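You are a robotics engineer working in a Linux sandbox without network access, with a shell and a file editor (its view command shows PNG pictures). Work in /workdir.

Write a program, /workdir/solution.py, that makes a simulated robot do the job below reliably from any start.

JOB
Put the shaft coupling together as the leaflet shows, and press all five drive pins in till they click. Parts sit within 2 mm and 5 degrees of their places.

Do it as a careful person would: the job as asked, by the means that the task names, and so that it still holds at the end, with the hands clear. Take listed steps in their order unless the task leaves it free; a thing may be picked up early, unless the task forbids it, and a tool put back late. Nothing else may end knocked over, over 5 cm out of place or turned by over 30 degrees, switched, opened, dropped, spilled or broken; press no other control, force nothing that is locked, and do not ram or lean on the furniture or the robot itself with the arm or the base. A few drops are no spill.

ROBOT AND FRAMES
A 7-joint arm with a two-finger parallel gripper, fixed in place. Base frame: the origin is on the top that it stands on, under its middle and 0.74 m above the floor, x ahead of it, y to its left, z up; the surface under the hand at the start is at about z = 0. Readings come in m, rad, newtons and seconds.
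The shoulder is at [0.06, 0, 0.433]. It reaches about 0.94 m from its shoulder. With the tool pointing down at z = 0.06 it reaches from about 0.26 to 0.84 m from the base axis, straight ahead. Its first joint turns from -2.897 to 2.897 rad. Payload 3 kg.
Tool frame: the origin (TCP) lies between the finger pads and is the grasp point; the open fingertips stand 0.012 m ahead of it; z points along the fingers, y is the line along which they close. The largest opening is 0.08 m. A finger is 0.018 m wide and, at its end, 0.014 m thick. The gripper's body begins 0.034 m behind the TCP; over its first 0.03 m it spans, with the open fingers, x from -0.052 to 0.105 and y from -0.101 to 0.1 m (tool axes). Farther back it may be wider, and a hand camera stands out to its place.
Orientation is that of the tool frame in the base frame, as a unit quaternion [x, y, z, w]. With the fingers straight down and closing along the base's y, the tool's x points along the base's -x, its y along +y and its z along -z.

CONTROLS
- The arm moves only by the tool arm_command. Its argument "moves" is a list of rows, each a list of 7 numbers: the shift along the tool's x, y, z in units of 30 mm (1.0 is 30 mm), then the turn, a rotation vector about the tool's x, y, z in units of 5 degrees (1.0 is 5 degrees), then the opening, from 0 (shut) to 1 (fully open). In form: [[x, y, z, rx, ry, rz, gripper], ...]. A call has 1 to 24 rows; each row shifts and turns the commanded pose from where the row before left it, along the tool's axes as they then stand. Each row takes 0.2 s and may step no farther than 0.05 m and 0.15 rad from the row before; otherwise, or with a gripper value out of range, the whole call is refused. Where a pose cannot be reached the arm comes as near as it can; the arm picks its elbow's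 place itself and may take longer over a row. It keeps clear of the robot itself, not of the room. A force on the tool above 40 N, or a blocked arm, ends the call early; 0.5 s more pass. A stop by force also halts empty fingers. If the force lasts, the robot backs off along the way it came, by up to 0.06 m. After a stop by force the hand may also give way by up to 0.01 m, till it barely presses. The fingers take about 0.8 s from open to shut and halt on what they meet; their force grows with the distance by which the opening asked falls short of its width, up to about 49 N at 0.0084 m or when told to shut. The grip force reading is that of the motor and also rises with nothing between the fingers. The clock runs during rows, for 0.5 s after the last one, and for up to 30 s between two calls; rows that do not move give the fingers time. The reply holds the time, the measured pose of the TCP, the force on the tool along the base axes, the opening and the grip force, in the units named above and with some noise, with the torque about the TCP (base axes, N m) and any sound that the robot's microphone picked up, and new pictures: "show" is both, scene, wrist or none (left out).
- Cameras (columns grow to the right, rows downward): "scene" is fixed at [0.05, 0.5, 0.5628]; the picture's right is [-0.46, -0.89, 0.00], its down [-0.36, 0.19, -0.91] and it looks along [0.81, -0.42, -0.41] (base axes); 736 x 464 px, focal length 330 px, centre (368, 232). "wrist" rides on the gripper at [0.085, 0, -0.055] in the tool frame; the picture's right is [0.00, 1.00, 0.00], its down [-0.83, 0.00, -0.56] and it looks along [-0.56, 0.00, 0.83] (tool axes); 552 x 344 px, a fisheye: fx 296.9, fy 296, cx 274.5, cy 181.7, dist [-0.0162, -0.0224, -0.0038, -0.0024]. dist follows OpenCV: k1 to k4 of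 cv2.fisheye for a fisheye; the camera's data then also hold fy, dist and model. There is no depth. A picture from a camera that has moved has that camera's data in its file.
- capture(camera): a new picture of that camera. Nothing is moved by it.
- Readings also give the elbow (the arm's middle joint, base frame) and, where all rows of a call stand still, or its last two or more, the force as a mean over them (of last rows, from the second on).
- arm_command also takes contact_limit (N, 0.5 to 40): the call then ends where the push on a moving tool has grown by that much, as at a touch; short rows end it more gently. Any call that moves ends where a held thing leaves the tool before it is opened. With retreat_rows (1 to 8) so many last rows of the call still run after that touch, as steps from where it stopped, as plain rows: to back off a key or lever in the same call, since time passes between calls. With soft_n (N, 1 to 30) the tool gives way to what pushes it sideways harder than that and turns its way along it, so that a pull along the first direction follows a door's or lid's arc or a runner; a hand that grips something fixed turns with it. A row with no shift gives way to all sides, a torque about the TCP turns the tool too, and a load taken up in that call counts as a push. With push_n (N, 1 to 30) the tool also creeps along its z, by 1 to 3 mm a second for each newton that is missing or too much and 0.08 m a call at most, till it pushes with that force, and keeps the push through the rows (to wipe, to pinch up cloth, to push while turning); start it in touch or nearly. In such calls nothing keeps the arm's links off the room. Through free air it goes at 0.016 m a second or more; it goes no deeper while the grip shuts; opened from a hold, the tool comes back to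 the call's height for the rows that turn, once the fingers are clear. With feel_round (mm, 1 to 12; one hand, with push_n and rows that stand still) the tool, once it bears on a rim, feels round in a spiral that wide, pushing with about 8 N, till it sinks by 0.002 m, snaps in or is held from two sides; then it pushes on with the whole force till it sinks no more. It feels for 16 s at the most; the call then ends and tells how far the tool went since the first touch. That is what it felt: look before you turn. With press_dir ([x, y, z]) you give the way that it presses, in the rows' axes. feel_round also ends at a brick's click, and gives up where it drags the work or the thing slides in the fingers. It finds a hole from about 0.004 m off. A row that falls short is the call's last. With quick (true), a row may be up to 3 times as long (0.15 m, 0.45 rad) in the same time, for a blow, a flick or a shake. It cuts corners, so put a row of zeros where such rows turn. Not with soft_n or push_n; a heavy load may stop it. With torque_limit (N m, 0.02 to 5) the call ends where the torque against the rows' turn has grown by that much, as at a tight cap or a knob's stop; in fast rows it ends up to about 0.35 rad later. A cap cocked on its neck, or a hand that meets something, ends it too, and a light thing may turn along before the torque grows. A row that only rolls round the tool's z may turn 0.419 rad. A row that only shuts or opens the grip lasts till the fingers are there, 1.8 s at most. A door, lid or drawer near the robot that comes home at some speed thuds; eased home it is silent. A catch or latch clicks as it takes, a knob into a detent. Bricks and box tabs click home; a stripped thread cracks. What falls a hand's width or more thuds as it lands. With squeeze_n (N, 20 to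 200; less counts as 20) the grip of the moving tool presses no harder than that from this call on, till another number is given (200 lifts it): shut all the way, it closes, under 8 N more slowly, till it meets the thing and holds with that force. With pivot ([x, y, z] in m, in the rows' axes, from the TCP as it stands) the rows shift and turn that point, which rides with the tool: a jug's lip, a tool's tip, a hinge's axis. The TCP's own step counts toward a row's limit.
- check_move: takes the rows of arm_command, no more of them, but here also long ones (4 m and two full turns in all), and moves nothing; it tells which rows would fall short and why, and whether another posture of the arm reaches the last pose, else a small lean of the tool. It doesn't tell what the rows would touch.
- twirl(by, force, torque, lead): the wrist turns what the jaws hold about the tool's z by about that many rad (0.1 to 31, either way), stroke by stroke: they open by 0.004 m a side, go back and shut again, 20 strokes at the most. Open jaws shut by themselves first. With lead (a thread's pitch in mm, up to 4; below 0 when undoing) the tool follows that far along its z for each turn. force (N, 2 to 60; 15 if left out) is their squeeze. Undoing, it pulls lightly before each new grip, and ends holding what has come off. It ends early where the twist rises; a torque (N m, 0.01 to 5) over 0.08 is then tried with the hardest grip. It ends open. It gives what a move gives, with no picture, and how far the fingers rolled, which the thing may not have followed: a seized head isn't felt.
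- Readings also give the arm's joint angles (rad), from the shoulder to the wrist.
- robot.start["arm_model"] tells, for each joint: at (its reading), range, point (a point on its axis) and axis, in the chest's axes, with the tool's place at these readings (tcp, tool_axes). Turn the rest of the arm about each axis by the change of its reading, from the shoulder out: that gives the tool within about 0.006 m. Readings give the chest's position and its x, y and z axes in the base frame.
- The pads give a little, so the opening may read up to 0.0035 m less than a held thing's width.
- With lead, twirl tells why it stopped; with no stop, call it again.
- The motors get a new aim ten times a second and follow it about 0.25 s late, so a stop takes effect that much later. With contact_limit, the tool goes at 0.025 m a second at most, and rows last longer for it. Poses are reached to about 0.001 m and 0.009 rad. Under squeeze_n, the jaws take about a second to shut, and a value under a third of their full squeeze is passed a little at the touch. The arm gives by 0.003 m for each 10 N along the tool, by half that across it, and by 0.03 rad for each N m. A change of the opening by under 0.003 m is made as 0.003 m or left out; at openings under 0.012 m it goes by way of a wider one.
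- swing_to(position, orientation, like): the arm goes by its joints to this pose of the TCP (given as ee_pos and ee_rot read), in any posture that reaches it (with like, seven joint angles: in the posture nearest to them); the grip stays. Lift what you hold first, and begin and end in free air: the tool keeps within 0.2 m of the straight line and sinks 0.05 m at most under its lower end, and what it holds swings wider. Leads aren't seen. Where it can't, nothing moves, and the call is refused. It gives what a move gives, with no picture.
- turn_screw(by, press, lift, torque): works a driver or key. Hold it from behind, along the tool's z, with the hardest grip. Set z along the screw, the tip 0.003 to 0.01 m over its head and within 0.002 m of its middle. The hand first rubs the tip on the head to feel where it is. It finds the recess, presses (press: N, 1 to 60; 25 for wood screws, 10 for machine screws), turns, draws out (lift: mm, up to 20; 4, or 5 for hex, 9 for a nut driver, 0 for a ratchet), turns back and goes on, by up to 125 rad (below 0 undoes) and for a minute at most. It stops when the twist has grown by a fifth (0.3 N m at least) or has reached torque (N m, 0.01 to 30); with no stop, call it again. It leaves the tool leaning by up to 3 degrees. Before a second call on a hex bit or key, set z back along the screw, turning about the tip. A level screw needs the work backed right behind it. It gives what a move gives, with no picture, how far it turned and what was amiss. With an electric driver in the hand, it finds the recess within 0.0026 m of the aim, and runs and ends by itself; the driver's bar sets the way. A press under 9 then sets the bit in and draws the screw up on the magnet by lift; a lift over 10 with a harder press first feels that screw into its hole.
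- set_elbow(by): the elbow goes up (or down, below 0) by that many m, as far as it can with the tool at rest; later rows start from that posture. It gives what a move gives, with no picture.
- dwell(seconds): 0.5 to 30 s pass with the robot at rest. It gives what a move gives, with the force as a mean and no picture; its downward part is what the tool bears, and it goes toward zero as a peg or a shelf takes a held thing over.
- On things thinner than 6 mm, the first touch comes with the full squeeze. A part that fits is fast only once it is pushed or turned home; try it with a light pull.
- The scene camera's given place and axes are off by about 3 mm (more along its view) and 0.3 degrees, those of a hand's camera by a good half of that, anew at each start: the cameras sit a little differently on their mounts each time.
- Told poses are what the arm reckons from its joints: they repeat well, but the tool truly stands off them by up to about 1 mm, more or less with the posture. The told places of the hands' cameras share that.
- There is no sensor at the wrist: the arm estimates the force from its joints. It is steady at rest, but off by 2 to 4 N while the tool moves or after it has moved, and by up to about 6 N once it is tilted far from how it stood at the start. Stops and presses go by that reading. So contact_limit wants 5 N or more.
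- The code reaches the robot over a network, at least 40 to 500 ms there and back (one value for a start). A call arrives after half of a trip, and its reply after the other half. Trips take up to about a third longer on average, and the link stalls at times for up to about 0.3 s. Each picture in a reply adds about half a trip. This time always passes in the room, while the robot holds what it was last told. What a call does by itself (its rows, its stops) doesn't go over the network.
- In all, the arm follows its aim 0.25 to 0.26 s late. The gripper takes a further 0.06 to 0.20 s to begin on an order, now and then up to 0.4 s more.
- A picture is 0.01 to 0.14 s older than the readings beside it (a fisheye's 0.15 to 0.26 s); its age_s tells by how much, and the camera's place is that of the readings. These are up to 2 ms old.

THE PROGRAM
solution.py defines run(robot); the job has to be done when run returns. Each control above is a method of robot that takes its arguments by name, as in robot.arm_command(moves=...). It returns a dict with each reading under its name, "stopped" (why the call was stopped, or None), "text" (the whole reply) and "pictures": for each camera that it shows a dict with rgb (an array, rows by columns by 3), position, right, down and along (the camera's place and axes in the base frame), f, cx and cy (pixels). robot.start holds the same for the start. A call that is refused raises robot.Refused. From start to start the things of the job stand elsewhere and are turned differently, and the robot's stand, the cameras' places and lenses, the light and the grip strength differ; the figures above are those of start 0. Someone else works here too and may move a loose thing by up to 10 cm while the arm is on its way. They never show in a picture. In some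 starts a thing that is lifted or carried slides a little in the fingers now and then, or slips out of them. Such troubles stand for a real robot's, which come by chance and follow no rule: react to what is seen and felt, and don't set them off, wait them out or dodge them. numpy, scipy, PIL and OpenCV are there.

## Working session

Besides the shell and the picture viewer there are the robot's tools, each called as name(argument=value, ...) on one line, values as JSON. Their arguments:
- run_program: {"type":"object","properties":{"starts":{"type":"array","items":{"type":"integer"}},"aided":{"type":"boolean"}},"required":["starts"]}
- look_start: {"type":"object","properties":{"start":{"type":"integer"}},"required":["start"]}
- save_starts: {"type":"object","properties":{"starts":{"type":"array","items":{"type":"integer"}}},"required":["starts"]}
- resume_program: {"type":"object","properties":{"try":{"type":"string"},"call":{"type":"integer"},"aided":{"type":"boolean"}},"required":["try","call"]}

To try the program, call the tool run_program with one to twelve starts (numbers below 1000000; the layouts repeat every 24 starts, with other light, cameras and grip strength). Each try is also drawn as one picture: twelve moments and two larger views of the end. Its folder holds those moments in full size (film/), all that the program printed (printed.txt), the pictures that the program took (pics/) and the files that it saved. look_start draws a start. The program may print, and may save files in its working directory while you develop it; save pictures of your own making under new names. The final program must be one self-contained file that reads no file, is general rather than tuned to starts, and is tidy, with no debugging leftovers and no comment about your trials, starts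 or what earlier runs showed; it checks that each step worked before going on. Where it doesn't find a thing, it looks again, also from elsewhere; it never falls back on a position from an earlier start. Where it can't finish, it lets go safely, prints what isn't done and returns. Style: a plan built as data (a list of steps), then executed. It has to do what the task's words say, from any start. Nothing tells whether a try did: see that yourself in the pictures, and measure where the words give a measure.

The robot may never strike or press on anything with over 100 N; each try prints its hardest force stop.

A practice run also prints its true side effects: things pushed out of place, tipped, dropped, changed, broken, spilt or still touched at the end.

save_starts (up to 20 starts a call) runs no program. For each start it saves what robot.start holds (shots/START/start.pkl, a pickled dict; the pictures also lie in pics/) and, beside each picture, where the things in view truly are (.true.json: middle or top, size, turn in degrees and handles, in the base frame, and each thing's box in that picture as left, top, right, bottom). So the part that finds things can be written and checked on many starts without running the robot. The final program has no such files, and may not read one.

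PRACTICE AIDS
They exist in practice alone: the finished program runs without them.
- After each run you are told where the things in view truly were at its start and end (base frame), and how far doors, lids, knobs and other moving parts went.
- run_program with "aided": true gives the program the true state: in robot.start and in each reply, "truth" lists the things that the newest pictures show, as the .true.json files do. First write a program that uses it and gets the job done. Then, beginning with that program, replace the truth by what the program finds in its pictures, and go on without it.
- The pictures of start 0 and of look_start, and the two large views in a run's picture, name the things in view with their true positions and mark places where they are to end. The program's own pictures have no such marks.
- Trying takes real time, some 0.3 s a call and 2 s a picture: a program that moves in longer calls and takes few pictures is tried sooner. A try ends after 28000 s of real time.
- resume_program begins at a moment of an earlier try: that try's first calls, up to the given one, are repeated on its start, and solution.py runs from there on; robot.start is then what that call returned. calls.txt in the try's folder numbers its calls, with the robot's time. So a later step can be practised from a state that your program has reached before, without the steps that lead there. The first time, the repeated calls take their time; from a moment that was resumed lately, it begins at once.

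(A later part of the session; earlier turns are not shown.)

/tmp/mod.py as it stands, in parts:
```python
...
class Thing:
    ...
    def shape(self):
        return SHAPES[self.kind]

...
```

```bash
cd /workdir; ls runs/015_start37/film; python - <<'E'
import cv2,glob,numpy as np
f=sorted(glob.glob('runs/015_start37/film/*.png')); im=cv2.imread(f[len(f)//2]); print(im.shape,f[len(f)//2])
g=cv2.imread('runs/015_start37/film.png'); print(g.shape)
cv2.imwrite('pics/a.png',cv2.resize(g[-g.shape[0]*2//5:],None,fx=.9,fy=.9))
E
```

```text
00_0s.png
01_25s.png
02_65s.png
03_109s.png
04_143s.png
05_178s.png
06_236s.png
07_310s.png
08_386s.png
09_476s.png
10_588s.png
11_698s.png
(400, 640, 3) runs/015_start37/film/06_236s.png
(1000, 1280, 3)
```

View /workdir/pics/a.png

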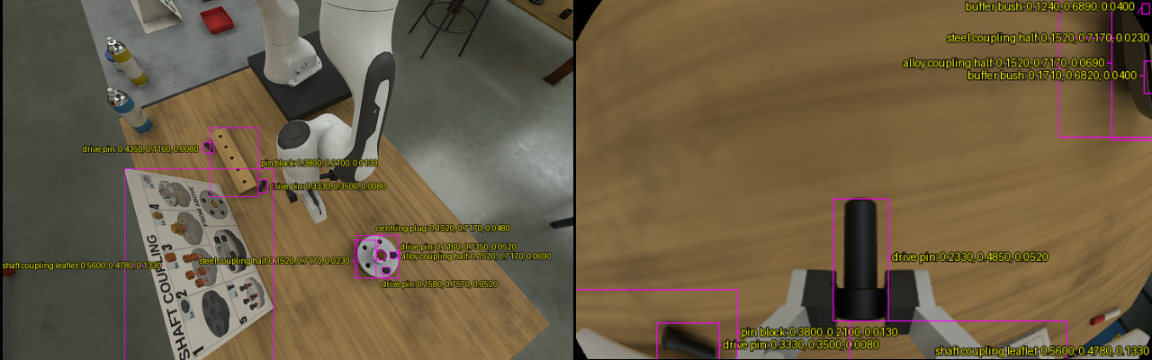

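```bash
cd /workdir && ls && wc -l src/*.py && cat build.sh && cat src/10_shapes.py src/50_arm.py
```

```text
build.sh
dev
pics
runs
shots
solution.py
src
start0
  221 src/10_shapes.py
  102 src/20_view.py
  127 src/30_fit.py
  217 src/40_find.py
  152 src/50_arm.py
  404 src/60_plan.py
  531 src/70_job.py
 1754 total
#!/bin/sh
# ./build.sh [dev]  -> solution.py (dev: with tracing to trace.txt / log.pkl in the try's folder)
cd /workdir && cat src/*.py > solution.py && if [ "$1" = dev ]; then cat dev/debug.py >> solution.py; fi && python -m py_compile solution.py && rm -rf __pycache__
"""Assembles the pin-and-bush shaft coupling in the order of its leaflet.

The wrist camera maps the bench and then measures every part, and the hole it goes into, by
fitting the part's outline to the edges in a close picture. A small planner chooses grips and arm
postures that keep clear of everything on the map. Pins lie flat, so they are picked with the hand
leaning one way and set into a hole with it leaning the other way. Units: metres, radians, newtons.
"""
from contextlib import suppress
from dataclasses import dataclass, field, replace
from itertools import product

import cv2
import numpy as np
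from scipy.spatial.transform import Rotation

DEG = np.pi / 180
UP = np.array([0.0, 0.0, 1.0])


class Setback(Exception):
    """A step didn't work out; it may be tried again after a new look."""


class Refusal(Setback):
    """The robot wouldn't take a call, and nothing moved."""


class Impasse(Setback):
    """There is no way to a posture from where the arm is."""


# ---------------------------------------------------------------------------------------------
# Poses (4 x 4 matrices, or stacks of them)
# ---------------------------------------------------------------------------------------------

def shift(x=0.0, y=0.0, z=0.0):
    x, y, z = np.broadcast_arrays(x, y, z)
    pose = np.tile(np.eye(4), x.shape + (1, 1))
    pose[..., :3, 3] = np.stack([x, y, z], -1)
    return pose


def turn(axis, angle):
    """Rotation about the x (0), y (1) or z (2) axis."""
    angle = np.asarray(angle, float)
    pose = np.tile(np.eye(4), angle.shape + (1, 1))
    i, j = (axis + 1) % 3, (axis + 2) % 3
    pose[..., i, i] = pose[..., j, j] = np.cos(angle)
    pose[..., j, i], pose[..., i, j] = np.sin(angle), -np.sin(angle)
    return pose


def spot(x, y, yaw, z=0.0):
    return shift(x, y, z) @ turn(2, yaw)


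def apply(pose, points):
    return np.asarray(points) @ np.swapaxes(pose[..., :3, :3], -1, -2) + pose[..., None, :3, 3]


def inverse(pose):
    return np.linalg.inv(pose)


def nudge(pose, change, about):
    """The pose, turned about a point by change[3:] and then shifted by change[:3]."""
    motion = np.eye(4)
    motion[:3, :3] = Rotation.from_rotvec(change[3:]).as_matrix()
    motion[:3, 3] = about + change[:3] - motion[:3, :3] @ about
    return motion @ pose


def heading(vector):
    return np.arctan2(vector[..., 1], vector[..., 0])


def wrap(angle, period=2 * np.pi):
    return (angle + period / 2) % period - period / 2


def ring(radius, z, count, phase=0.0, centre=(0.0, 0.0)):
    angle = phase + np.arange(count) * 2 * np.pi / count
    return np.stack([centre[0] + radius * np.cos(angle), centre[1] + radius * np.sin(angle),
                     np.full(count, z)], -1)


def lattice(xs, ys, zs):
    return np.array(list(product(xs, ys, zs)), float)


# ---------------------------------------------------------------------------------------------
# Shapes. A part's origin is the middle of its lower end (a pin's tip) and z runs along its axis.
# The x axis of a coupling half points at its keyway.
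# ---------------------------------------------------------------------------------------------

@dataclass
class Shape:
    drums: list = field(default_factory=list)   # stacked cylinders: (radius, from z, to z, chamfers)
    boxes: list = field(default_factory=list)   # (low corner, high corner)
    holes: list = field(default_factory=list)   # mouths: (x, y, z, radius, +1 facing up or -1 down)
    sink: float = 0.0                           # how far below its mouth a hole's edge shows
    slope: float = 0.0                          # of the axis, when the part lies on the bench
    lying_z: float = 0.0                        # height of the origin then

    @property
    def length(self):
        return self.drums[-1][2] if self.drums else self.boxes[0][1][2]

    def skin(self):
        """Points that span the shape."""
        rings = [ring(r, z, 16) for r, z0, z1, _ in self.drums for z in (z0, z1)]
        return np.vstack(rings + [lattice(*np.linspace(low, high, 5).T) for low, high in self.boxes])


BOLT_CIRCLE = ring(0.040, 0.0, 5)[:, :2]
BLOCK_HOLES = np.stack([np.arange(-2, 3) * 0.052, np.zeros(5)], -1)
STEEL_TOP, POCKET_FLOOR, COLLAR_TOP, SPIGOT, FLANGE, BLOCK_TOP = 0.046, 0.030, 0.050, 0.018, 0.012, 0.026
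LEAFLET_HALF_WIDTH, LEAFLET_HEIGHT, LEAFLET_RUN, LEAFLET_DEPTH = 0.21, 0.265, 0.150, 0.193

SHAPES = {
    "steel": Shape(drums=[(0.030, 0.0, 0.0265, (0.0, 0.0)), (0.056, 0.0265, STEEL_TOP, (0.0003, 0.0003))], sink=0.0008,
                   holes=[(0, 0, STEEL_TOP, 0.0142, 1)] + [(x, y, STEEL_TOP, 0.01145, 1) for x, y in BOLT_CIRCLE]),
    "alloy": Shape(drums=[(0.056, 0.0, FLANGE, (0.0007, 0.0007)), (0.0231, FLANGE, 0.0382, (0.0, 0.0007))], sink=0.0004,
                   holes=[(0, 0, 0.0382, 0.0141, 1)] + [(x, y, FLANGE, 0.0062, 1) for x, y in BOLT_CIRCLE]),
    "plug": Shape(drums=[(0.014, 0.0, 0.018, (0.0013, 0.0)), (0.0208, 0.018, 0.022, (0.0003, 0.0003)),
                         (0.014, 0.022, 0.040, (0.0, 0.0013))], slope=0.38, lying_z=0.0125),
    "bush": Shape(drums=[(0.0109, 0.0, 0.0201, (0.0013, 0.0013))], sink=0.0011, lying_z=0.011,
                  holes=[(0, 0, 0.0201, 0.0061, 1), (0, 0, 0.0, 0.0061, -1)]),
    "pin": Shape(drums=[(0.0058, 0.0, 0.032, (0.0016, 0.0)), (0.0087, 0.032, 0.043, (0.0004, 0.0007))],
                 slope=0.098, lying_z=0.0057),
    "block": Shape(boxes=[((-0.136, -0.032, 0.0), (0.136, 0.032, BLOCK_TOP))],
                   holes=[(x, y, BLOCK_TOP, 0.0065, 1) for x, y in BLOCK_HOLES]),
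}
STAND = Shape(boxes=[((-0.19, -0.145, 0.068), (0.152, 0.222, 0.10))])
LEAFLET_SKIN = np.array([[x, y * LEAFLET_HALF_WIDTH, z] for y in np.linspace(-1, 1, 9) for x, z in
                         [(0, 0), (LEAFLET_RUN / 2, LEAFLET_HEIGHT / 2), (LEAFLET_RUN, LEAFLET_HEIGHT),
                          (LEAFLET_DEPTH, 0)]])


def laid_down(kind):
    """Pose of a lying part in the frame of its spot: its middle over the origin, its top end towards +x."""
    shape = SHAPES[kind]
    return shift(-shape.length / 2 * np.cos(shape.slope), 0, shape.lying_z) @ turn(1, np.pi / 2 - shape.slope)


@dataclass(eq=False)
class Thing:
    kind: str
    pose: np.ndarray
    slot: "Slot" = None     # what it sits in; None on the bare bench
    done: bool = False

    @property
    def host(self):
        return self.slot.host if self.slot else None

    @property
    def shape(self):
        return SHAPES[self.kind]

    @property
    def middle(self):
        return self.pose[:3, 3] + self.pose[:3, 2] * self.shape.length / 2

    @property
    def lying(self):
        return self.pose[2, 2] < 0.7

    @property
    def yaw(self):
        return heading(self.pose[:3, 2 if self.lying else 0])


def shadowed(shape, eye, points, grow):
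    """Which points the shape hides from the eye (all in the shape's frame)."""
    rays = points - eye
    rays = np.where(np.abs(rays) < 1e-9, 1e-9, rays)
    hidden = np.zeros(len(points), bool)
    for radius, z0, z1, chamfers in shape.drums:
        slim = grow - (max(chamfers) if grow < 0 else 0)
        a, b = (rays[:, :2] ** 2).sum(1), rays[:, :2] @ eye[:2]
        root = b * b - a * (eye[:2] @ eye[:2] - (radius + slim) ** 2)
        span = np.sqrt(np.maximum(root, 0))
        ends = np.sort(np.stack([z0 - grow - eye[2], z1 + grow - eye[2]])[:, None] / rays[:, 2], 0)
        enter, leave = np.maximum((-b - span) / a, ends[0]), np.minimum((-b + span) / a, ends[1])
        hidden |= (root > 0) & (np.maximum(enter, 0) < np.minimum(leave, 1))
    for low, high in shape.boxes:
        ends = np.sort(np.stack([np.array(low) - grow - eye, np.array(high) + grow - eye])[:, None] / rays, 0)
        hidden |= np.maximum(ends[0].max(1), 0) < np.minimum(ends[1].min(1), 1)
    return hidden


def outline(shape, eye):
    """Points and tangents of the silhouette and the holes' mouths, seen from the eye (shape's frame)."""
    points, tangents = [], []

    def add_rim(radius, z, centre, wanted):
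        count = int(np.clip(radius * 4000, 28, 120))
        rim, outward = ring(radius, z, count, centre=centre), ring(1.0, 0.0, count)
        keep = wanted(((eye - rim) * outward).sum(1), eye[2] - z)
        points.append(rim[keep])
        tangents.append(np.cross(UP, outward[keep]))

    for radius, z0, z1, chamfers in shape.drums:
        for z, sign, chamfer in ((z0, -1, chamfers[0]), (z1, 1, chamfers[1])):
            if chamfer:
                add_rim(radius - chamfer, z, (0, 0), lambda out, up: sign * up * (out + sign * up) < 0)
                add_rim(radius, z - sign * chamfer, (0, 0), lambda out, up: out * (out + sign * up) < 0)
        distance = np.hypot(*eye[:2])
        if distance > radius * 1.3:
            heights = np.arange(z0 + 0.002, z1 - 0.0015, 0.0015)
            for angle in heading(eye) + np.array([-1, 1]) * np.arccos(radius / distance):
                points.append(lattice([radius * np.cos(angle)], [radius * np.sin(angle)], heights).reshape(-1, 3))
                tangents.append(np.tile(UP, (len(heights), 1)))
    outer = sum(map(len, points))
    for x, y, z, radius, facing in shape.holes:
        add_rim(radius, z, (x, y), lambda out, up: np.full(len(out), facing * up > 0.012))
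    points, tangents = np.vstack(points), np.vstack(tangents)
    seen = ~shadowed(shape, eye, points, -0.0002)
    points[outer:, 2] -= np.copysign(shape.sink, eye[2])
    return points[seen], tangents[seen]


# ---------------------------------------------------------------------------------------------
# The arm
# ---------------------------------------------------------------------------------------------

FULL_OPENING = 0.08


def pointing(tilt):
    """The tool pointing down with its camera towards +x, then leaning so that the camera rises by tilt."""
    return turn(0, np.pi) @ turn(1, tilt)


def finger_drop(tilt):
    """How far the lowest corner of a finger is below the TCP."""
    return 0.012 * np.cos(tilt) + 0.009 * np.abs(np.sin(tilt))


def gap(pose, other):
    """Distance and angle between poses."""
    cosine = ((pose[..., :3, :3] * other[..., :3, :3]).sum((-1, -2)) - 1) / 2
    return np.linalg.norm(pose[..., :3, 3] - other[..., :3, 3], axis=-1), np.arccos(np.clip(cosine, -1, 1))


class Kinematics:
    """Forward and inverse kinematics for stacks of postures."""

    def __init__(self, start):
        model, chest, origin = start["arm_model"], np.array(start["chest axes"]), np.array(start["chest position"])
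        self.zero, self.limits = np.array(model["at"]), np.array(model["range"])
        self.points, axes = np.array(model["point"]) @ chest + origin, np.array(model["axis"]) @ chest
        self.axes = axes / np.linalg.norm(axes, axis=1, keepdims=True)
        self.tool = shift(*(np.array(model["tcp"]) @ chest + origin))
        self.tool[:3, :3] = Rotation.from_matrix((np.array(model["tool_axes"]) @ chest).T).as_matrix()

    def forward(self, joints):
        """Tool poses, and for each joint a point on its axis and the axis."""
        turned, moved = np.tile(np.eye(3), (len(joints), 1, 1)), np.zeros((len(joints), 3))
        points, axes = [], []
        for point, axis, angle in zip(self.points, self.axes, (joints - self.zero).T):
            points.append(turned @ point + moved)
            axes.append(turned @ axis)
            cross, angle = np.cross(np.eye(3), axis), angle[:, None, None]
            turned = turned @ (np.eye(3) + np.sin(angle) * cross + (1 - np.cos(angle)) * (cross @ cross))
            moved = points[-1] - turned @ point
        motion = shift(*moved.T)
        motion[:, :3, :3] = turned
        return motion @ self.tool, np.stack(points, 1), np.stack(axes, 1)

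    def slack(self, joints):
        return np.minimum(joints - self.limits[:, 0], self.limits[:, 1] - joints)

    def solve(self, goals, joints, relax=0):
        """Postures near the given ones that reach the goals, and whether they do.

        For the first relax rounds the elbow is drawn upright and the joints away from their limits.
        """
        for index in range(relax + 10):
            tools, points, axes = self.forward(joints)
            spin = Rotation.from_matrix(goals[:, :3, :3] @ np.swapaxes(tools[:, :3, :3], 1, 2)).as_rotvec()
            error = np.hstack([goals[:, :3, 3] - tools[:, :3, 3], 0.3 * spin])
            columns = np.concatenate([np.cross(axes, tools[:, None, :3, 3] - points), 0.3 * axes], -1)
            jacobian, wish = np.swapaxes(columns, 1, 2), np.zeros_like(joints)
            if index < relax:
                wish = np.sign(self.limits.mean(1) - joints) * np.maximum(0.45 - self.slack(joints), 0)
                wish[:, 2] -= 0.4 * joints[:, 2]
            rest = error[..., None] - jacobian @ wish[..., None]
            step = wish + (columns @ np.linalg.solve(jacobian @ columns + 3e-4 * np.eye(6), rest))[..., 0]
            step *= 0.4 / np.maximum(np.abs(step).max(1, keepdims=True), 0.4)
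            joints = np.clip(joints + step, self.limits[:, 0] + 0.12, self.limits[:, 1] - 0.12)
        return joints, np.linalg.norm(error, axis=1) < 5e-4

    def guesses(self, goals):
        """A few postures per goal to start solving from, which differ in the roll of the forearm."""
        joints = np.tile([0.0, 0.4, 0.0, 1.9, 0.0, 0.9, 0.0], (len(goals), 5, 1))
        joints[..., 0] = heading(goals[:, :3, 3] - 0.2 * goals[:, :3, 2] - self.points[0])[:, None]
        joints[..., 4] = [0.0, -1.1, 1.1, -2.2, 2.2]
        joints, goals = joints.reshape(-1, 7), np.repeat(goals, 5, 0)
        left = inverse(self.forward(joints)[0]) @ goals
        roll, middle = np.arctan2(left[:, 1, 0] - left[:, 0, 1], left[:, 0, 0] + left[:, 1, 1]), self.limits[6].mean()
        joints[:, 6] = middle + wrap(roll * np.sign(self.axes[6] @ self.tool[:3, 2]) - middle)
        return joints, goals


class Arm:
    """The robot's controls, in terms of tool poses."""

    def __init__(self, robot):
        self.robot, self.reading = robot, robot.start
        self.jaws, self.clicks = min(self.opening / FULL_OPENING, 1.0), 0

    @property
    def tool(self):
        pose = shift(*self.reading["ee_pos"])
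        pose[:3, :3] = Rotation.from_quat(self.reading["ee_rot"]).as_matrix()
        return pose

    @property
    def joints(self):
        return np.array(self.reading["joint angles"])

    @property
    def opening(self):
        return self.reading["opening"]

    def call(self, control, **arguments):
        """Use a control; returns why it stopped early, if it did."""
        try:
            self.reading = getattr(self.robot, control)(**arguments)
        except self.robot.Refused as refusal:
            raise Refusal(f"{control} was refused: {refusal}") from None
        self.clicks += any("heard" in line and "snap" in line for line in self.reading["text"].splitlines())
        return self.reading["stopped"]

    def rows(self, goal, stride):
        """Rows along the straight line from the measured pose to the goal."""
        change = inverse(self.tool) @ goal
        spin = Rotation.from_matrix(change[:3, :3]).as_rotvec()
        count = int(max(np.linalg.norm(change[:3, 3]) / stride, np.linalg.norm(spin) / 0.1)) + 1
        steps = Rotation.from_rotvec(-np.outer(np.arange(count), spin) / count).apply(change[:3, 3] / count)
        return [[*(step / 0.03).tolist(), *(spin / count / (5 * DEG)).tolist(), self.jaws] for step in steps]

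    def move(self, goal, stride=0.015, **options):
        """Go straight to the goal; returns why it stopped early, if it did."""
        rows = self.rows(goal, stride)
        for first in range(0, len(rows), 24):
            if self.call("arm_command", moves=rows[first:first + 24], **options):
                break
        return self.reading["stopped"]

    def glide(self, goal, **options):
        """Go straight to the goal through what should be free air."""
        if self.move(goal, **options):
            raise Setback(f"the arm was stopped: {self.reading['stopped']}")

    def swing(self, goal, joints):
        position, orientation = goal[:3, 3].tolist(), Rotation.from_matrix(goal[:3, :3]).as_quat().tolist()
        if self.call("swing_to", position=position, orientation=orientation, like=joints.tolist()):
            raise Setback(f"the arm was stopped: {self.reading['stopped']}")

    def rest(self, rows=1, **options):
        self.call("arm_command", moves=[[0.0] * 6 + [self.jaws]] * rows, **options)

    def set_jaws(self, opening):
        if abs(opening - self.jaws * FULL_OPENING) > 0.001:
            self.jaws = opening / FULL_OPENING
            self.rest(3)

    def picture(self):
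        self.rest(show="wrist")
        return self.reading["pictures"]["wrist"]
```

```bash
cd /workdir && cat src/60_plan.py
```

```text
# ---------------------------------------------------------------------------------------------
# The map of the bench, and the room that the arm has on it
# ---------------------------------------------------------------------------------------------

def spheres(centres, radius):
    centres = np.reshape(centres, (-1, 3))
    return np.column_stack([centres, np.full(len(centres), radius)])


def finger_spheres(opening):
    finger = np.vstack([lattice([-0.009, 0, 0.009], [0.0, 0.007, 0.014], [0.012, 0.001]),
                        lattice([-0.011, 0.011], [0.002, 0.014, 0.026], [-0.011, -0.024])]) + [0, opening / 2, 0]
    return spheres(np.vstack([finger, finger * [1, -1, 1]]), 0.0015)


HAND_SPHERES = np.vstack([
    spheres(lattice([-0.018, 0.018], np.linspace(-0.093, 0.093, 11), [-0.044, -0.067, -0.09]), 0.015),
    spheres(lattice([-0.042], [-0.025, 0, 0.025], [-0.055, -0.08]), 0.015),
    spheres([0.05, 0, -0.07], 0.028), spheres([0.085, 0, -0.058], 0.036),
    spheres(lattice([0], [-0.05, 0, 0.05], [-0.125]), 0.052), spheres(lattice([0], [0], [-0.17, -0.22]), 0.06)])
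ROBOT_BODY = [(shift(), STAND),
              (shift(0.06), Shape(drums=[(0.085, 0.1, 0.3, None), (0.13, 0.3, 0.5, None)])),
              (shift(-0.16, 0.19), Shape(drums=[(0.03, 0.0, 0.7, None)]))]


def overhang(*excesses):
    """Signed distance to a block, from the amounts by which points exceed it in perpendicular directions."""
    return np.sqrt(sum(np.maximum(e, 0) ** 2 for e in excesses)) + np.minimum(np.maximum.reduce(excesses), 0)


def distance_to(shape, points):
    x, y, z = np.moveaxis(points, -1, 0)
    aside = np.hypot(x, y)
    parts = [overhang(aside - radius, np.maximum(z0 - z, z - z1)) for radius, z0, z1, _ in shape.drums]
    parts += [overhang(*np.moveaxis(np.maximum(low - points, points - high), -1, 0)) for low, high in shape.boxes]
    return np.minimum.reduce(parts)


def distance_to_leaflet(points):
    x, y, z = np.moveaxis(points, -1, 0)
    front, back = np.arctan2(LEAFLET_RUN, LEAFLET_HEIGHT), np.arctan2(LEAFLET_DEPTH - LEAFLET_RUN, LEAFLET_HEIGHT)
    section = np.maximum.reduce([z * np.sin(front) - x * np.cos(front), z - LEAFLET_HEIGHT,
                                 z * np.sin(back) + (x - LEAFLET_DEPTH) * np.cos(back)])
    return overhang(section, np.abs(y) - LEAFLET_HALF_WIDTH) - 0.003


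class Bench:
    """What is known to be on the bench."""

    def __init__(self):
        self.things, self.leaflet, self.posts, self.inland = [], None, np.zeros((0, 3)), None

    def all(self, kind):
        return [thing for thing in self.things if thing.kind == kind]

    def but(self, thing):
        return [other for other in self.things if other is not thing]

    def riders(self, thing):
        """The thing and all that it carries."""
        return [thing] + [rider for other in self.things if other.host is thing for rider in self.riders(other)]

    def relocate(self, thing, pose):
        """Note a thing's new pose; what it rests on and what it carries have moved with it."""
        motion = pose @ inverse(thing.pose)
        while thing.host is not None:
            thing = thing.host
        for rider in self.riders(thing):
            rider.pose = motion @ rider.pose

    def distance(self, points, skip=None):
        """From each point to the nearest thing other than the bench top; exact up to 0.15."""
        flat = points.reshape(-1, 3)
        nearest = np.full(len(flat), 0.15)
        for pose, shape in ROBOT_BODY:
            nearest = np.minimum(nearest, distance_to(shape, flat - pose[:3, 3]))
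        if self.leaflet is not None:
            nearest = np.minimum(nearest, distance_to_leaflet(apply(inverse(self.leaflet), flat)))
        for thing in self.but(skip):
            near = np.abs(flat - thing.middle).max(1) < (0.29 if thing.kind == "block" else 0.21)
            local = apply(inverse(thing.pose), flat[near])
            nearest[near] = np.minimum(nearest[near], distance_to(thing.shape, local))
        for x, y, height in self.posts:
            near = (np.abs(flat[:, 0] - x) < 0.16) & (np.abs(flat[:, 1] - y) < 0.16)
            aside = np.hypot(flat[near, 0] - x, flat[near, 1] - y)
            nearest[near] = np.minimum(nearest[near], overhang(aside - 0.015, flat[near, 2] - height))
        return nearest.reshape(points.shape[:-1])

    def room(self, tools, body, skip=None):
        """For each tool pose, how far a body of spheres that rides on it stays off things and off the bench top."""
        centres = apply(tools, body[..., :3])
        return (self.distance(centres, skip) - body[..., 3]).min(-1), (centres[..., 2] - body[..., 3]).min(-1)

    def free_spots(self, near, count):
        """Roomy places (x, y) in easy reach, those near the given point first."""
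        places = np.vstack([ring(radius, 0.01, 72, centre=(0.06, 0)) for radius in np.arange(0.40, 0.67, 0.04)])
        places = places[(map_lookup(self.inland, places[:, :2]) > 0.10) & (np.abs(heading(places) - 0.4) < 1.4)]
        room = self.distance(places)
        merit = np.where(room > 0.05, np.minimum(room, 0.13) - 0.08 * np.linalg.norm(places - near, axis=1), -np.inf)
        chosen = []
        while len(chosen) < count and merit.max(initial=-np.inf) > -np.inf:
            chosen.append(places[merit.argmax()])
            merit[np.linalg.norm(places - chosen[-1], axis=1) < 0.09] = -np.inf
        return [place[:2] for place in chosen]


# ---------------------------------------------------------------------------------------------
# Planning grips, postures and ways
# ---------------------------------------------------------------------------------------------

@dataclass
class Handling:
    count: int
    width: float        # between the pads
    finger_z: float     # lowest point of the fingers above a standing part's origin
    grip_z: float       # where along its axis a lying part is gripped
    aside: float = 0.0  # how far the held part is kept to the side so that the camera sees past it


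HANDLING = {"bush": Handling(5, 0.022, 0.011, 0.022), "plug": Handling(1, 0.028, 0.025, 0.040),
            "alloy": Handling(1, 0.046, 0.021, 0.0, aside=0.05), "pin": Handling(5, 0.018, 0.030, 0.0375)}
FREE_LIFT = 0.014   # straight up, beyond the mouth of a hole
HOVER = 0.045       # and from there back along the tool
PIN_LOOSE, PIN_HOME = 0.0020, -0.0195    # height of a pin's tip in the alloy half's frame
TILTS = np.array([0, 15, -15, 30, -25, 45]) * DEG
RARE_TILTS = np.array([7, -7, 20, -20, 25, -30, 37]) * DEG
SPINS = turn(2, np.arange(0, 360, 15) * DEG)


@dataclass(eq=False)
class Slot:
    """A place for a part: a hole or spigot of a host, or a spot on the bench."""
    local: np.ndarray   # the part's pose there, in the host's frame
    host: Thing = None
    hole: int = None
    depth: float = 0.0  # the way from the mouth to the seat

    @property
    def pose(self):
        return self.local if self.host is None else self.host.pose @ self.local

    @property
    def lying(self):
        return self.local[2, 2] < 0.7


@dataclass
class Stance:
    """A tool pose to work at, reached by way of a hovering pose and one straight above it."""
    work: np.ndarray
    lift: float
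    joints: np.ndarray  # when hovering
    cost: float
    index: int          # among the poses that were rated

    @property
    def hover(self):
        return hovering(self.work, self.lift)


@dataclass
class Grip:
    pose: np.ndarray    # of the tool, in the thing's frame
    width: float        # of the thing between the pads
    play: float = 0.010  # by which the open jaws are wider than that

    @property
    def opening(self):
        return self.width + self.play


@dataclass
class Transfer:
    thing: Thing
    grip: Grip
    pick: Stance
    slot: Slot
    spin: np.ndarray    # of the thing about its axis, in the slot
    place: Stance
    cost: float


def hovering(work, lift, aside=0.0):
    return shift(z=lift) @ work @ shift(-aside, 0, -HOVER)


def entry(slot, grip):
    """How far the part can be led into the slot before the fingers come too near to the host."""
    return np.clip(apply(grip.pose, finger_spheres(0.02)[:, :3])[:, 2].min() - 0.0025, 0.0, slot.depth)


def release_pose(slot, spin, grip):
    return shift(z=slot.depth - entry(slot, grip)) @ slot.pose @ spin @ grip.pose


def load_spheres(thing, grip):
    return spheres(apply(inverse(grip.pose), thing.shape.skin()), 0.002)


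def lying_grip(thing, station, yaw, tilt, aside=0.0, roll=0.0):
    """The tool's pose in a lying thing's frame, over a station on its axis, with the fingers just off the bench."""
    x, y = (thing.pose[i, 3] + station * thing.pose[i, 2] for i in (0, 1))
    height = thing.pose[2, 3] - thing.shape.lying_z + 0.0018 + finger_drop(tilt) + 0.024 * np.abs(roll)
    return inverse(thing.pose) @ spot(x, y, thing.yaw + yaw, height) @ shift(aside) @ turn(0, roll) @ pointing(tilt)


def standing_grips(thing):
    """Grips with which the thing can be stood up, as (cost, grip)."""
    handling = HANDLING[thing.kind]
    if thing.lying:
        return [(cost, Grip(lying_grip(thing, handling.grip_z, np.pi, tilt * DEG), handling.width))
                for cost, tilt in ((0.0, 45), (0.5, 35))]
    holds = [(0.0, 0.0, TILTS), (2.0, 0.0, RARE_TILTS), (2.8, 0.003, np.append(TILTS, RARE_TILTS))]
    return [(cost + lean_cost(tilt),
             Grip(shift(z=handling.finger_z + higher + finger_drop(tilt)) @ pointing(tilt), handling.width))
            for cost, higher, tilts in holds for tilt in tilts]


def shifting_holds(thing):
    """Families of grips that only take a lying thing out of a tight corner, as (width, costs, tool poses)."""
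    shape, handling = thing.shape, HANDLING[thing.kind]
    holds = [(0.0, handling.width, [min(handling.grip_z, shape.length - 0.005)], 0.0, [0.0], [0, 8, -8])]
    if thing.kind == "pin":
        holds.append((0.3, 2 * shape.drums[0][0], [0.019, 0.008], 0.0, [0.0], [0, 8, -8]))
    if thing.kind != "plug":
        holds.append((0.4, shape.length, [shape.length / 2], np.pi / 2, [0.0, 0.004, -0.004, 0.0075, -0.0075], [0]))
    for cost, width, stations, yaw, asides, rolls in holds:
        station, aside, roll, skew, flip, tilt = np.array(list(product(
            stations, asides, np.multiply(rolls, DEG), np.array([0, 12, -12]) * DEG, (0.0, np.pi),
            np.arange(-22.5, 46, 7.5) * DEG))).T
        yield (width, cost + lean_cost(tilt) + 50 * np.abs(aside) + 5 * np.abs(roll) + 3 * np.abs(skew),
               lying_grip(thing, station, yaw + flip + skew, tilt, aside, roll))


def lean_cost(tilt):
    return np.maximum(1.2 * tilt, -1.8 * tilt)


class Planner:
    def __init__(self, bench, arm):
        self.bench, self.arm, self.kinematics = bench, arm, Kinematics(arm.reading)
        self.barred = []    # tool poses that the robot turned out not to reach
        self.refused = []   # swings that it wouldn't make, as pairs of postures

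    def forearm_room(self, joints):
        _, points, axes = self.kinematics.forward(joints)
        wrist, elbow = points[:, 5], points[:, 3]
        along = [wrist + share * (elbow - wrist) for share in (0.0, 0.25, 0.5, 0.75)]
        centres = np.stack([centre + side * 0.045 * axes[:, 5] for centre in along for side in (-1, 1)], 1)
        return np.minimum(self.bench.distance(centres), centres[..., 2]).min(1) - 0.07

    def postures(self, works, hovers):
        """The best posture at each hovering pose from which the work pose is in reach, and its cost."""
        guesses, goals = self.kinematics.guesses(works)
        low, reached = self.kinematics.solve(goals, guesses, relax=24)
        high, cost = low.copy(), np.full(len(low), np.inf)
        if reached.any():
            high[reached], followed = self.kinematics.solve(np.repeat(hovers, 5, 0)[reached], low[reached])
            both = np.stack([low[reached], high[reached]])
            room = self.forearm_room(both.reshape(-1, 7)).reshape(2, -1).min(0)
            strain = (3 * np.maximum(0.45 - self.kinematics.slack(both), 0).sum(-1) + 0.7 * np.abs(both[..., 2])
                      + 0.2 * np.abs(both[..., 4]) + 3 * np.maximum(1.0 - both[..., 3], 0)).max(0)
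            smooth = followed & (np.abs(both[0] - both[1]).max(1) < 0.7) & (both[..., 3].min(0) > 0.45)
            cost[reached] = np.where(smooth & (room > 0), strain + ramp(room, 0.04, 0.0), np.inf)
        best = cost.reshape(-1, 5).argmin(1) + 5 * np.arange(len(works))
        return high[best], cost[best]

    def stances(self, works, lift, opening, skip=None, load=None, aside=0.0, extra=0.0):
        """Those of the work poses that can be reached without touching anything, the best first."""
        lifted = shift(z=lift) @ works
        fingers = self.bench.room(np.stack([works, lifted]), finger_spheres(opening), skip)[0].min(0)
        clear = fingers > -0.001
        for pose in self.barred:
            distance, angle = gap(works, pose)
            clear &= (distance > 0.01) | (angle > 12 * DEG)
        kept = np.flatnonzero(clear)
        cost = (extra + 1.5 * ramp(fingers, 0.007, -0.001) ** 2)[kept]
        path = np.stack([works, lifted, hovering(works, lift), hovering(works, lift, aside)][:4 if aside else 3])[:, kept]
        hand, height = (room.min(0) for room in self.bench.room(path, HAND_SPHERES, skip))
        cost = np.where((hand > 0) & (height > 0.002), cost + 1.5 * ramp(hand, 0.025, 0.0), np.inf)
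        if load is not None:
            cost[self.bench.room(path[2:], load, skip)[0].min(0) < 0] = np.inf
        order = np.argsort(cost)[:min((cost < np.inf).sum(), 120)]
        if not len(order):
            return []
        joints, strain = self.postures(path[0, order], path[2, order])
        stances = [Stance(works[index], lift, posture, total, index)
                   for index, posture, total in zip(kept[order], joints, cost[order] + strain) if total < np.inf]
        return sorted(stances, key=lambda stance: stance.cost)

    def shifting_grips(self, thing):
        """The few best grips for taking a lying thing to another spot, as (cost, grip)."""
        rated = []
        for (tight, play), (width, costs, poses) in product(((0.0, 0.010), (0.7, 0.005)), shifting_holds(thing)):
            if not rated or min(rated, key=lambda option: option[0])[0] > tight + costs.min() + 0.4:
                stances = self.stances(thing.pose @ poses, FREE_LIFT, width + play, thing, extra=costs + tight)
                rated += [(s.cost, costs[s.index] + tight, Grip(poses[s.index], width, play)) for s in stances[:3]]
        return [option[1:] for option in sorted(rated, key=lambda option: option[0])[:3]]

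    def picks(self, thing, grip):
        """Stances for taking the thing with this grip, from any side if it stands."""
        works = thing.pose @ (SPINS[:1] if thing.lying else SPINS) @ grip.pose
        lift = FREE_LIFT + (thing.slot.depth if thing.slot else 0.0)
        return self.stances(works, lift, grip.opening, thing, load_spheres(thing, grip))

    def places(self, thing, grip, slots):
        """Stances for setting the thing, so gripped, into slots of one kind, as (stance, slot, spin)."""
        if not slots:
            return []
        options, way_in = list(product(slots, SPINS[:1] if slots[0].lying else SPINS)), entry(slots[0], grip)
        works = shift(z=slots[0].depth - way_in) @ np.array([slot.pose @ spin for slot, spin in options]) @ grip.pose
        stances = self.stances(works, way_in + FREE_LIFT, grip.opening, thing, load_spheres(thing, grip),
                               HANDLING[thing.kind].aside if slots[0].host else 0.0)
        return [(stance, *options[stance.index]) for stance in stances]

    def transfer(self, things, slots):
        """The best way to take one of the things straight to one of the slots, or None."""
        best, known = None, {}
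        grips = [(style, thing, grip) for thing in things if slots
                 for style, grip in (self.shifting_grips(thing) if slots[0].lying else standing_grips(thing))]
        for style, thing, grip in sorted(grips, key=lambda option: option[0]):
            picks = self.picks(thing, grip) if best is None or style + 0.5 < best.cost else []
            key = np.round(grip.pose, 3).tobytes()
            if picks and key not in known:
                known[key] = self.places(thing, grip, slots)[:48]
            for pick, (place, slot, spin) in product(picks, known.get(key, [])):
                if thing.kind == "alloy" and slot.host and place.index != pick.index:
                    continue    # keyed: it has to arrive turned as the slot is
                cost = (style + pick.cost + place.cost + 0.03 * np.abs(pick.joints - self.arm.joints).sum()
                        + 0.08 * np.abs(place.joints - pick.joints).sum())
                if best is None or cost < best.cost:
                    side = SPINS[pick.index]
                    best = Transfer(thing, replace(grip, pose=side @ grip.pose), pick, slot, spin @ inverse(side),
                                    place, cost)
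        return best

    def bench_slots(self, thing, rest):
        """Free spots on the bench for the thing, in this pose of rest."""
        yaws = np.arange(12 if rest[2, 2] < 0.99 else 1) * 30 * DEG
        spots = [spot(x, y, yaw) for x, y in self.bench.free_spots(thing.middle, 5) for yaw in yaws]
        poses = np.reshape(spots, (-1, 4, 4)) @ rest
        roomy = self.bench.distance(apply(poses, thing.shape.skin()), thing).min(-1) > 0.025
        return [Slot(pose) for pose in poses[roomy]]

    def stopovers(self, thing, lying):
        """Spots on the bench from which the thing is easy to take on."""
        slots = self.bench_slots(thing, laid_down(thing.kind) if lying else np.eye(4))
        if lying and slots:
            grip = standing_grips(Thing(thing.kind, slots[0].pose))[0][1]
            picks = self.stances(np.array([slot.pose for slot in slots]) @ grip.pose, FREE_LIFT, grip.opening, thing)
            return [slots[pick.index] for pick in picks if pick.cost < picks[0].cost + 0.6]
        return slots

    def next_transfer(self, things, goals, halfway=()):
        """Straight to a goal if that can be done with ease; else to a better place to go on from."""
        options = [(0.0, self.transfer(things, goals))]

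        def best():
            rated = [(extra + option.cost, option) for extra, option in options if option is not None]
            return min(rated, key=lambda pair: pair[0], default=(np.inf, None))

        if best()[0] > 3.0:
            options.append((2.0, self.transfer([thing for thing in things if thing.lying], list(halfway))))
        for thing, lying in product(things, (False, True)):
            cost, option = best()
            wanted = thing.lying if lying else thing.kind != "pin"
            if wanted and cost > 3.5 and (option is None or option.pick.cost > 1.2):
                options.append((2.5, self.transfer([thing], self.stopovers(thing, lying))))
        return best()[1]

    def way_is_clear(self, start, end, load, skip, margin):
        """Whether a swing keeps the margin; near ends that have less room than that, it has to gain room."""
        if any(np.abs(swing - [start, end]).max() < 0.1 for swing in self.refused):
            return False
        joints = np.linspace(start, end, int(np.abs(end - start).max() / 0.04) + 3)
        tools = self.kinematics.forward(joints)[0]
        body = np.vstack([finger_spheres(self.arm.opening), HAND_SPHERES] + ([] if load is None else [load]))
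        room = np.minimum.reduce([*self.bench.room(tools, body, skip), self.forearm_room(joints)])
        gone = np.append(0, np.cumsum(gap(tools[1:], tools[:-1])[0]))
        near_ends = np.minimum(room[0] + 0.1 * gone, room[-1] + 0.1 * (gone[-1] - gone)) - 0.003
        return bool((room >= np.minimum(near_ends, margin)).all())

    def way(self, end, load=None, skip=None):
        """Postures that lead from the present one to the end, as low as the things on the bench allow."""
        def raised(joints, margin):
            tool = self.kinematics.forward(joints[None])[0][0]
            outward = np.append(tool[:2, 3] - self.kinematics.points[0, :2], 0)
            inward = outward * np.clip(0.52 / np.linalg.norm(outward) - 1, -0.2, 0.8)
            offsets = np.array([rise * UP + pull * inward for rise in (0.06, 0.13, 0.21, 0.30) for pull in (0, 1)])
            vias, reached = self.kinematics.solve(shift(*offsets.T) @ tool, np.tile(joints, (len(offsets), 1)), 6)
            return [(0.0, [])] + [(0.1 + np.linalg.norm(offset), [via]) for offset, via, ok in
                                  zip(offsets, vias, reached) if ok and self.way_is_clear(joints, via, load, skip, margin)]

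        start = self.arm.joints
        for margin in (0.025, 0.012, 0.003):
            if self.way_is_clear(start, end, load, skip, margin):
                return [end]
            pairs = sorted(product(raised(start, margin), raised(end, margin)), key=lambda pair: pair[0][0] + pair[1][0])
            for (_, out), (_, back) in pairs[1:]:
                if self.way_is_clear((out or [start])[0], (back or [end])[0], load, skip, margin):
                    return out + back + [end]
        raise Impasse("no clear way there")
```

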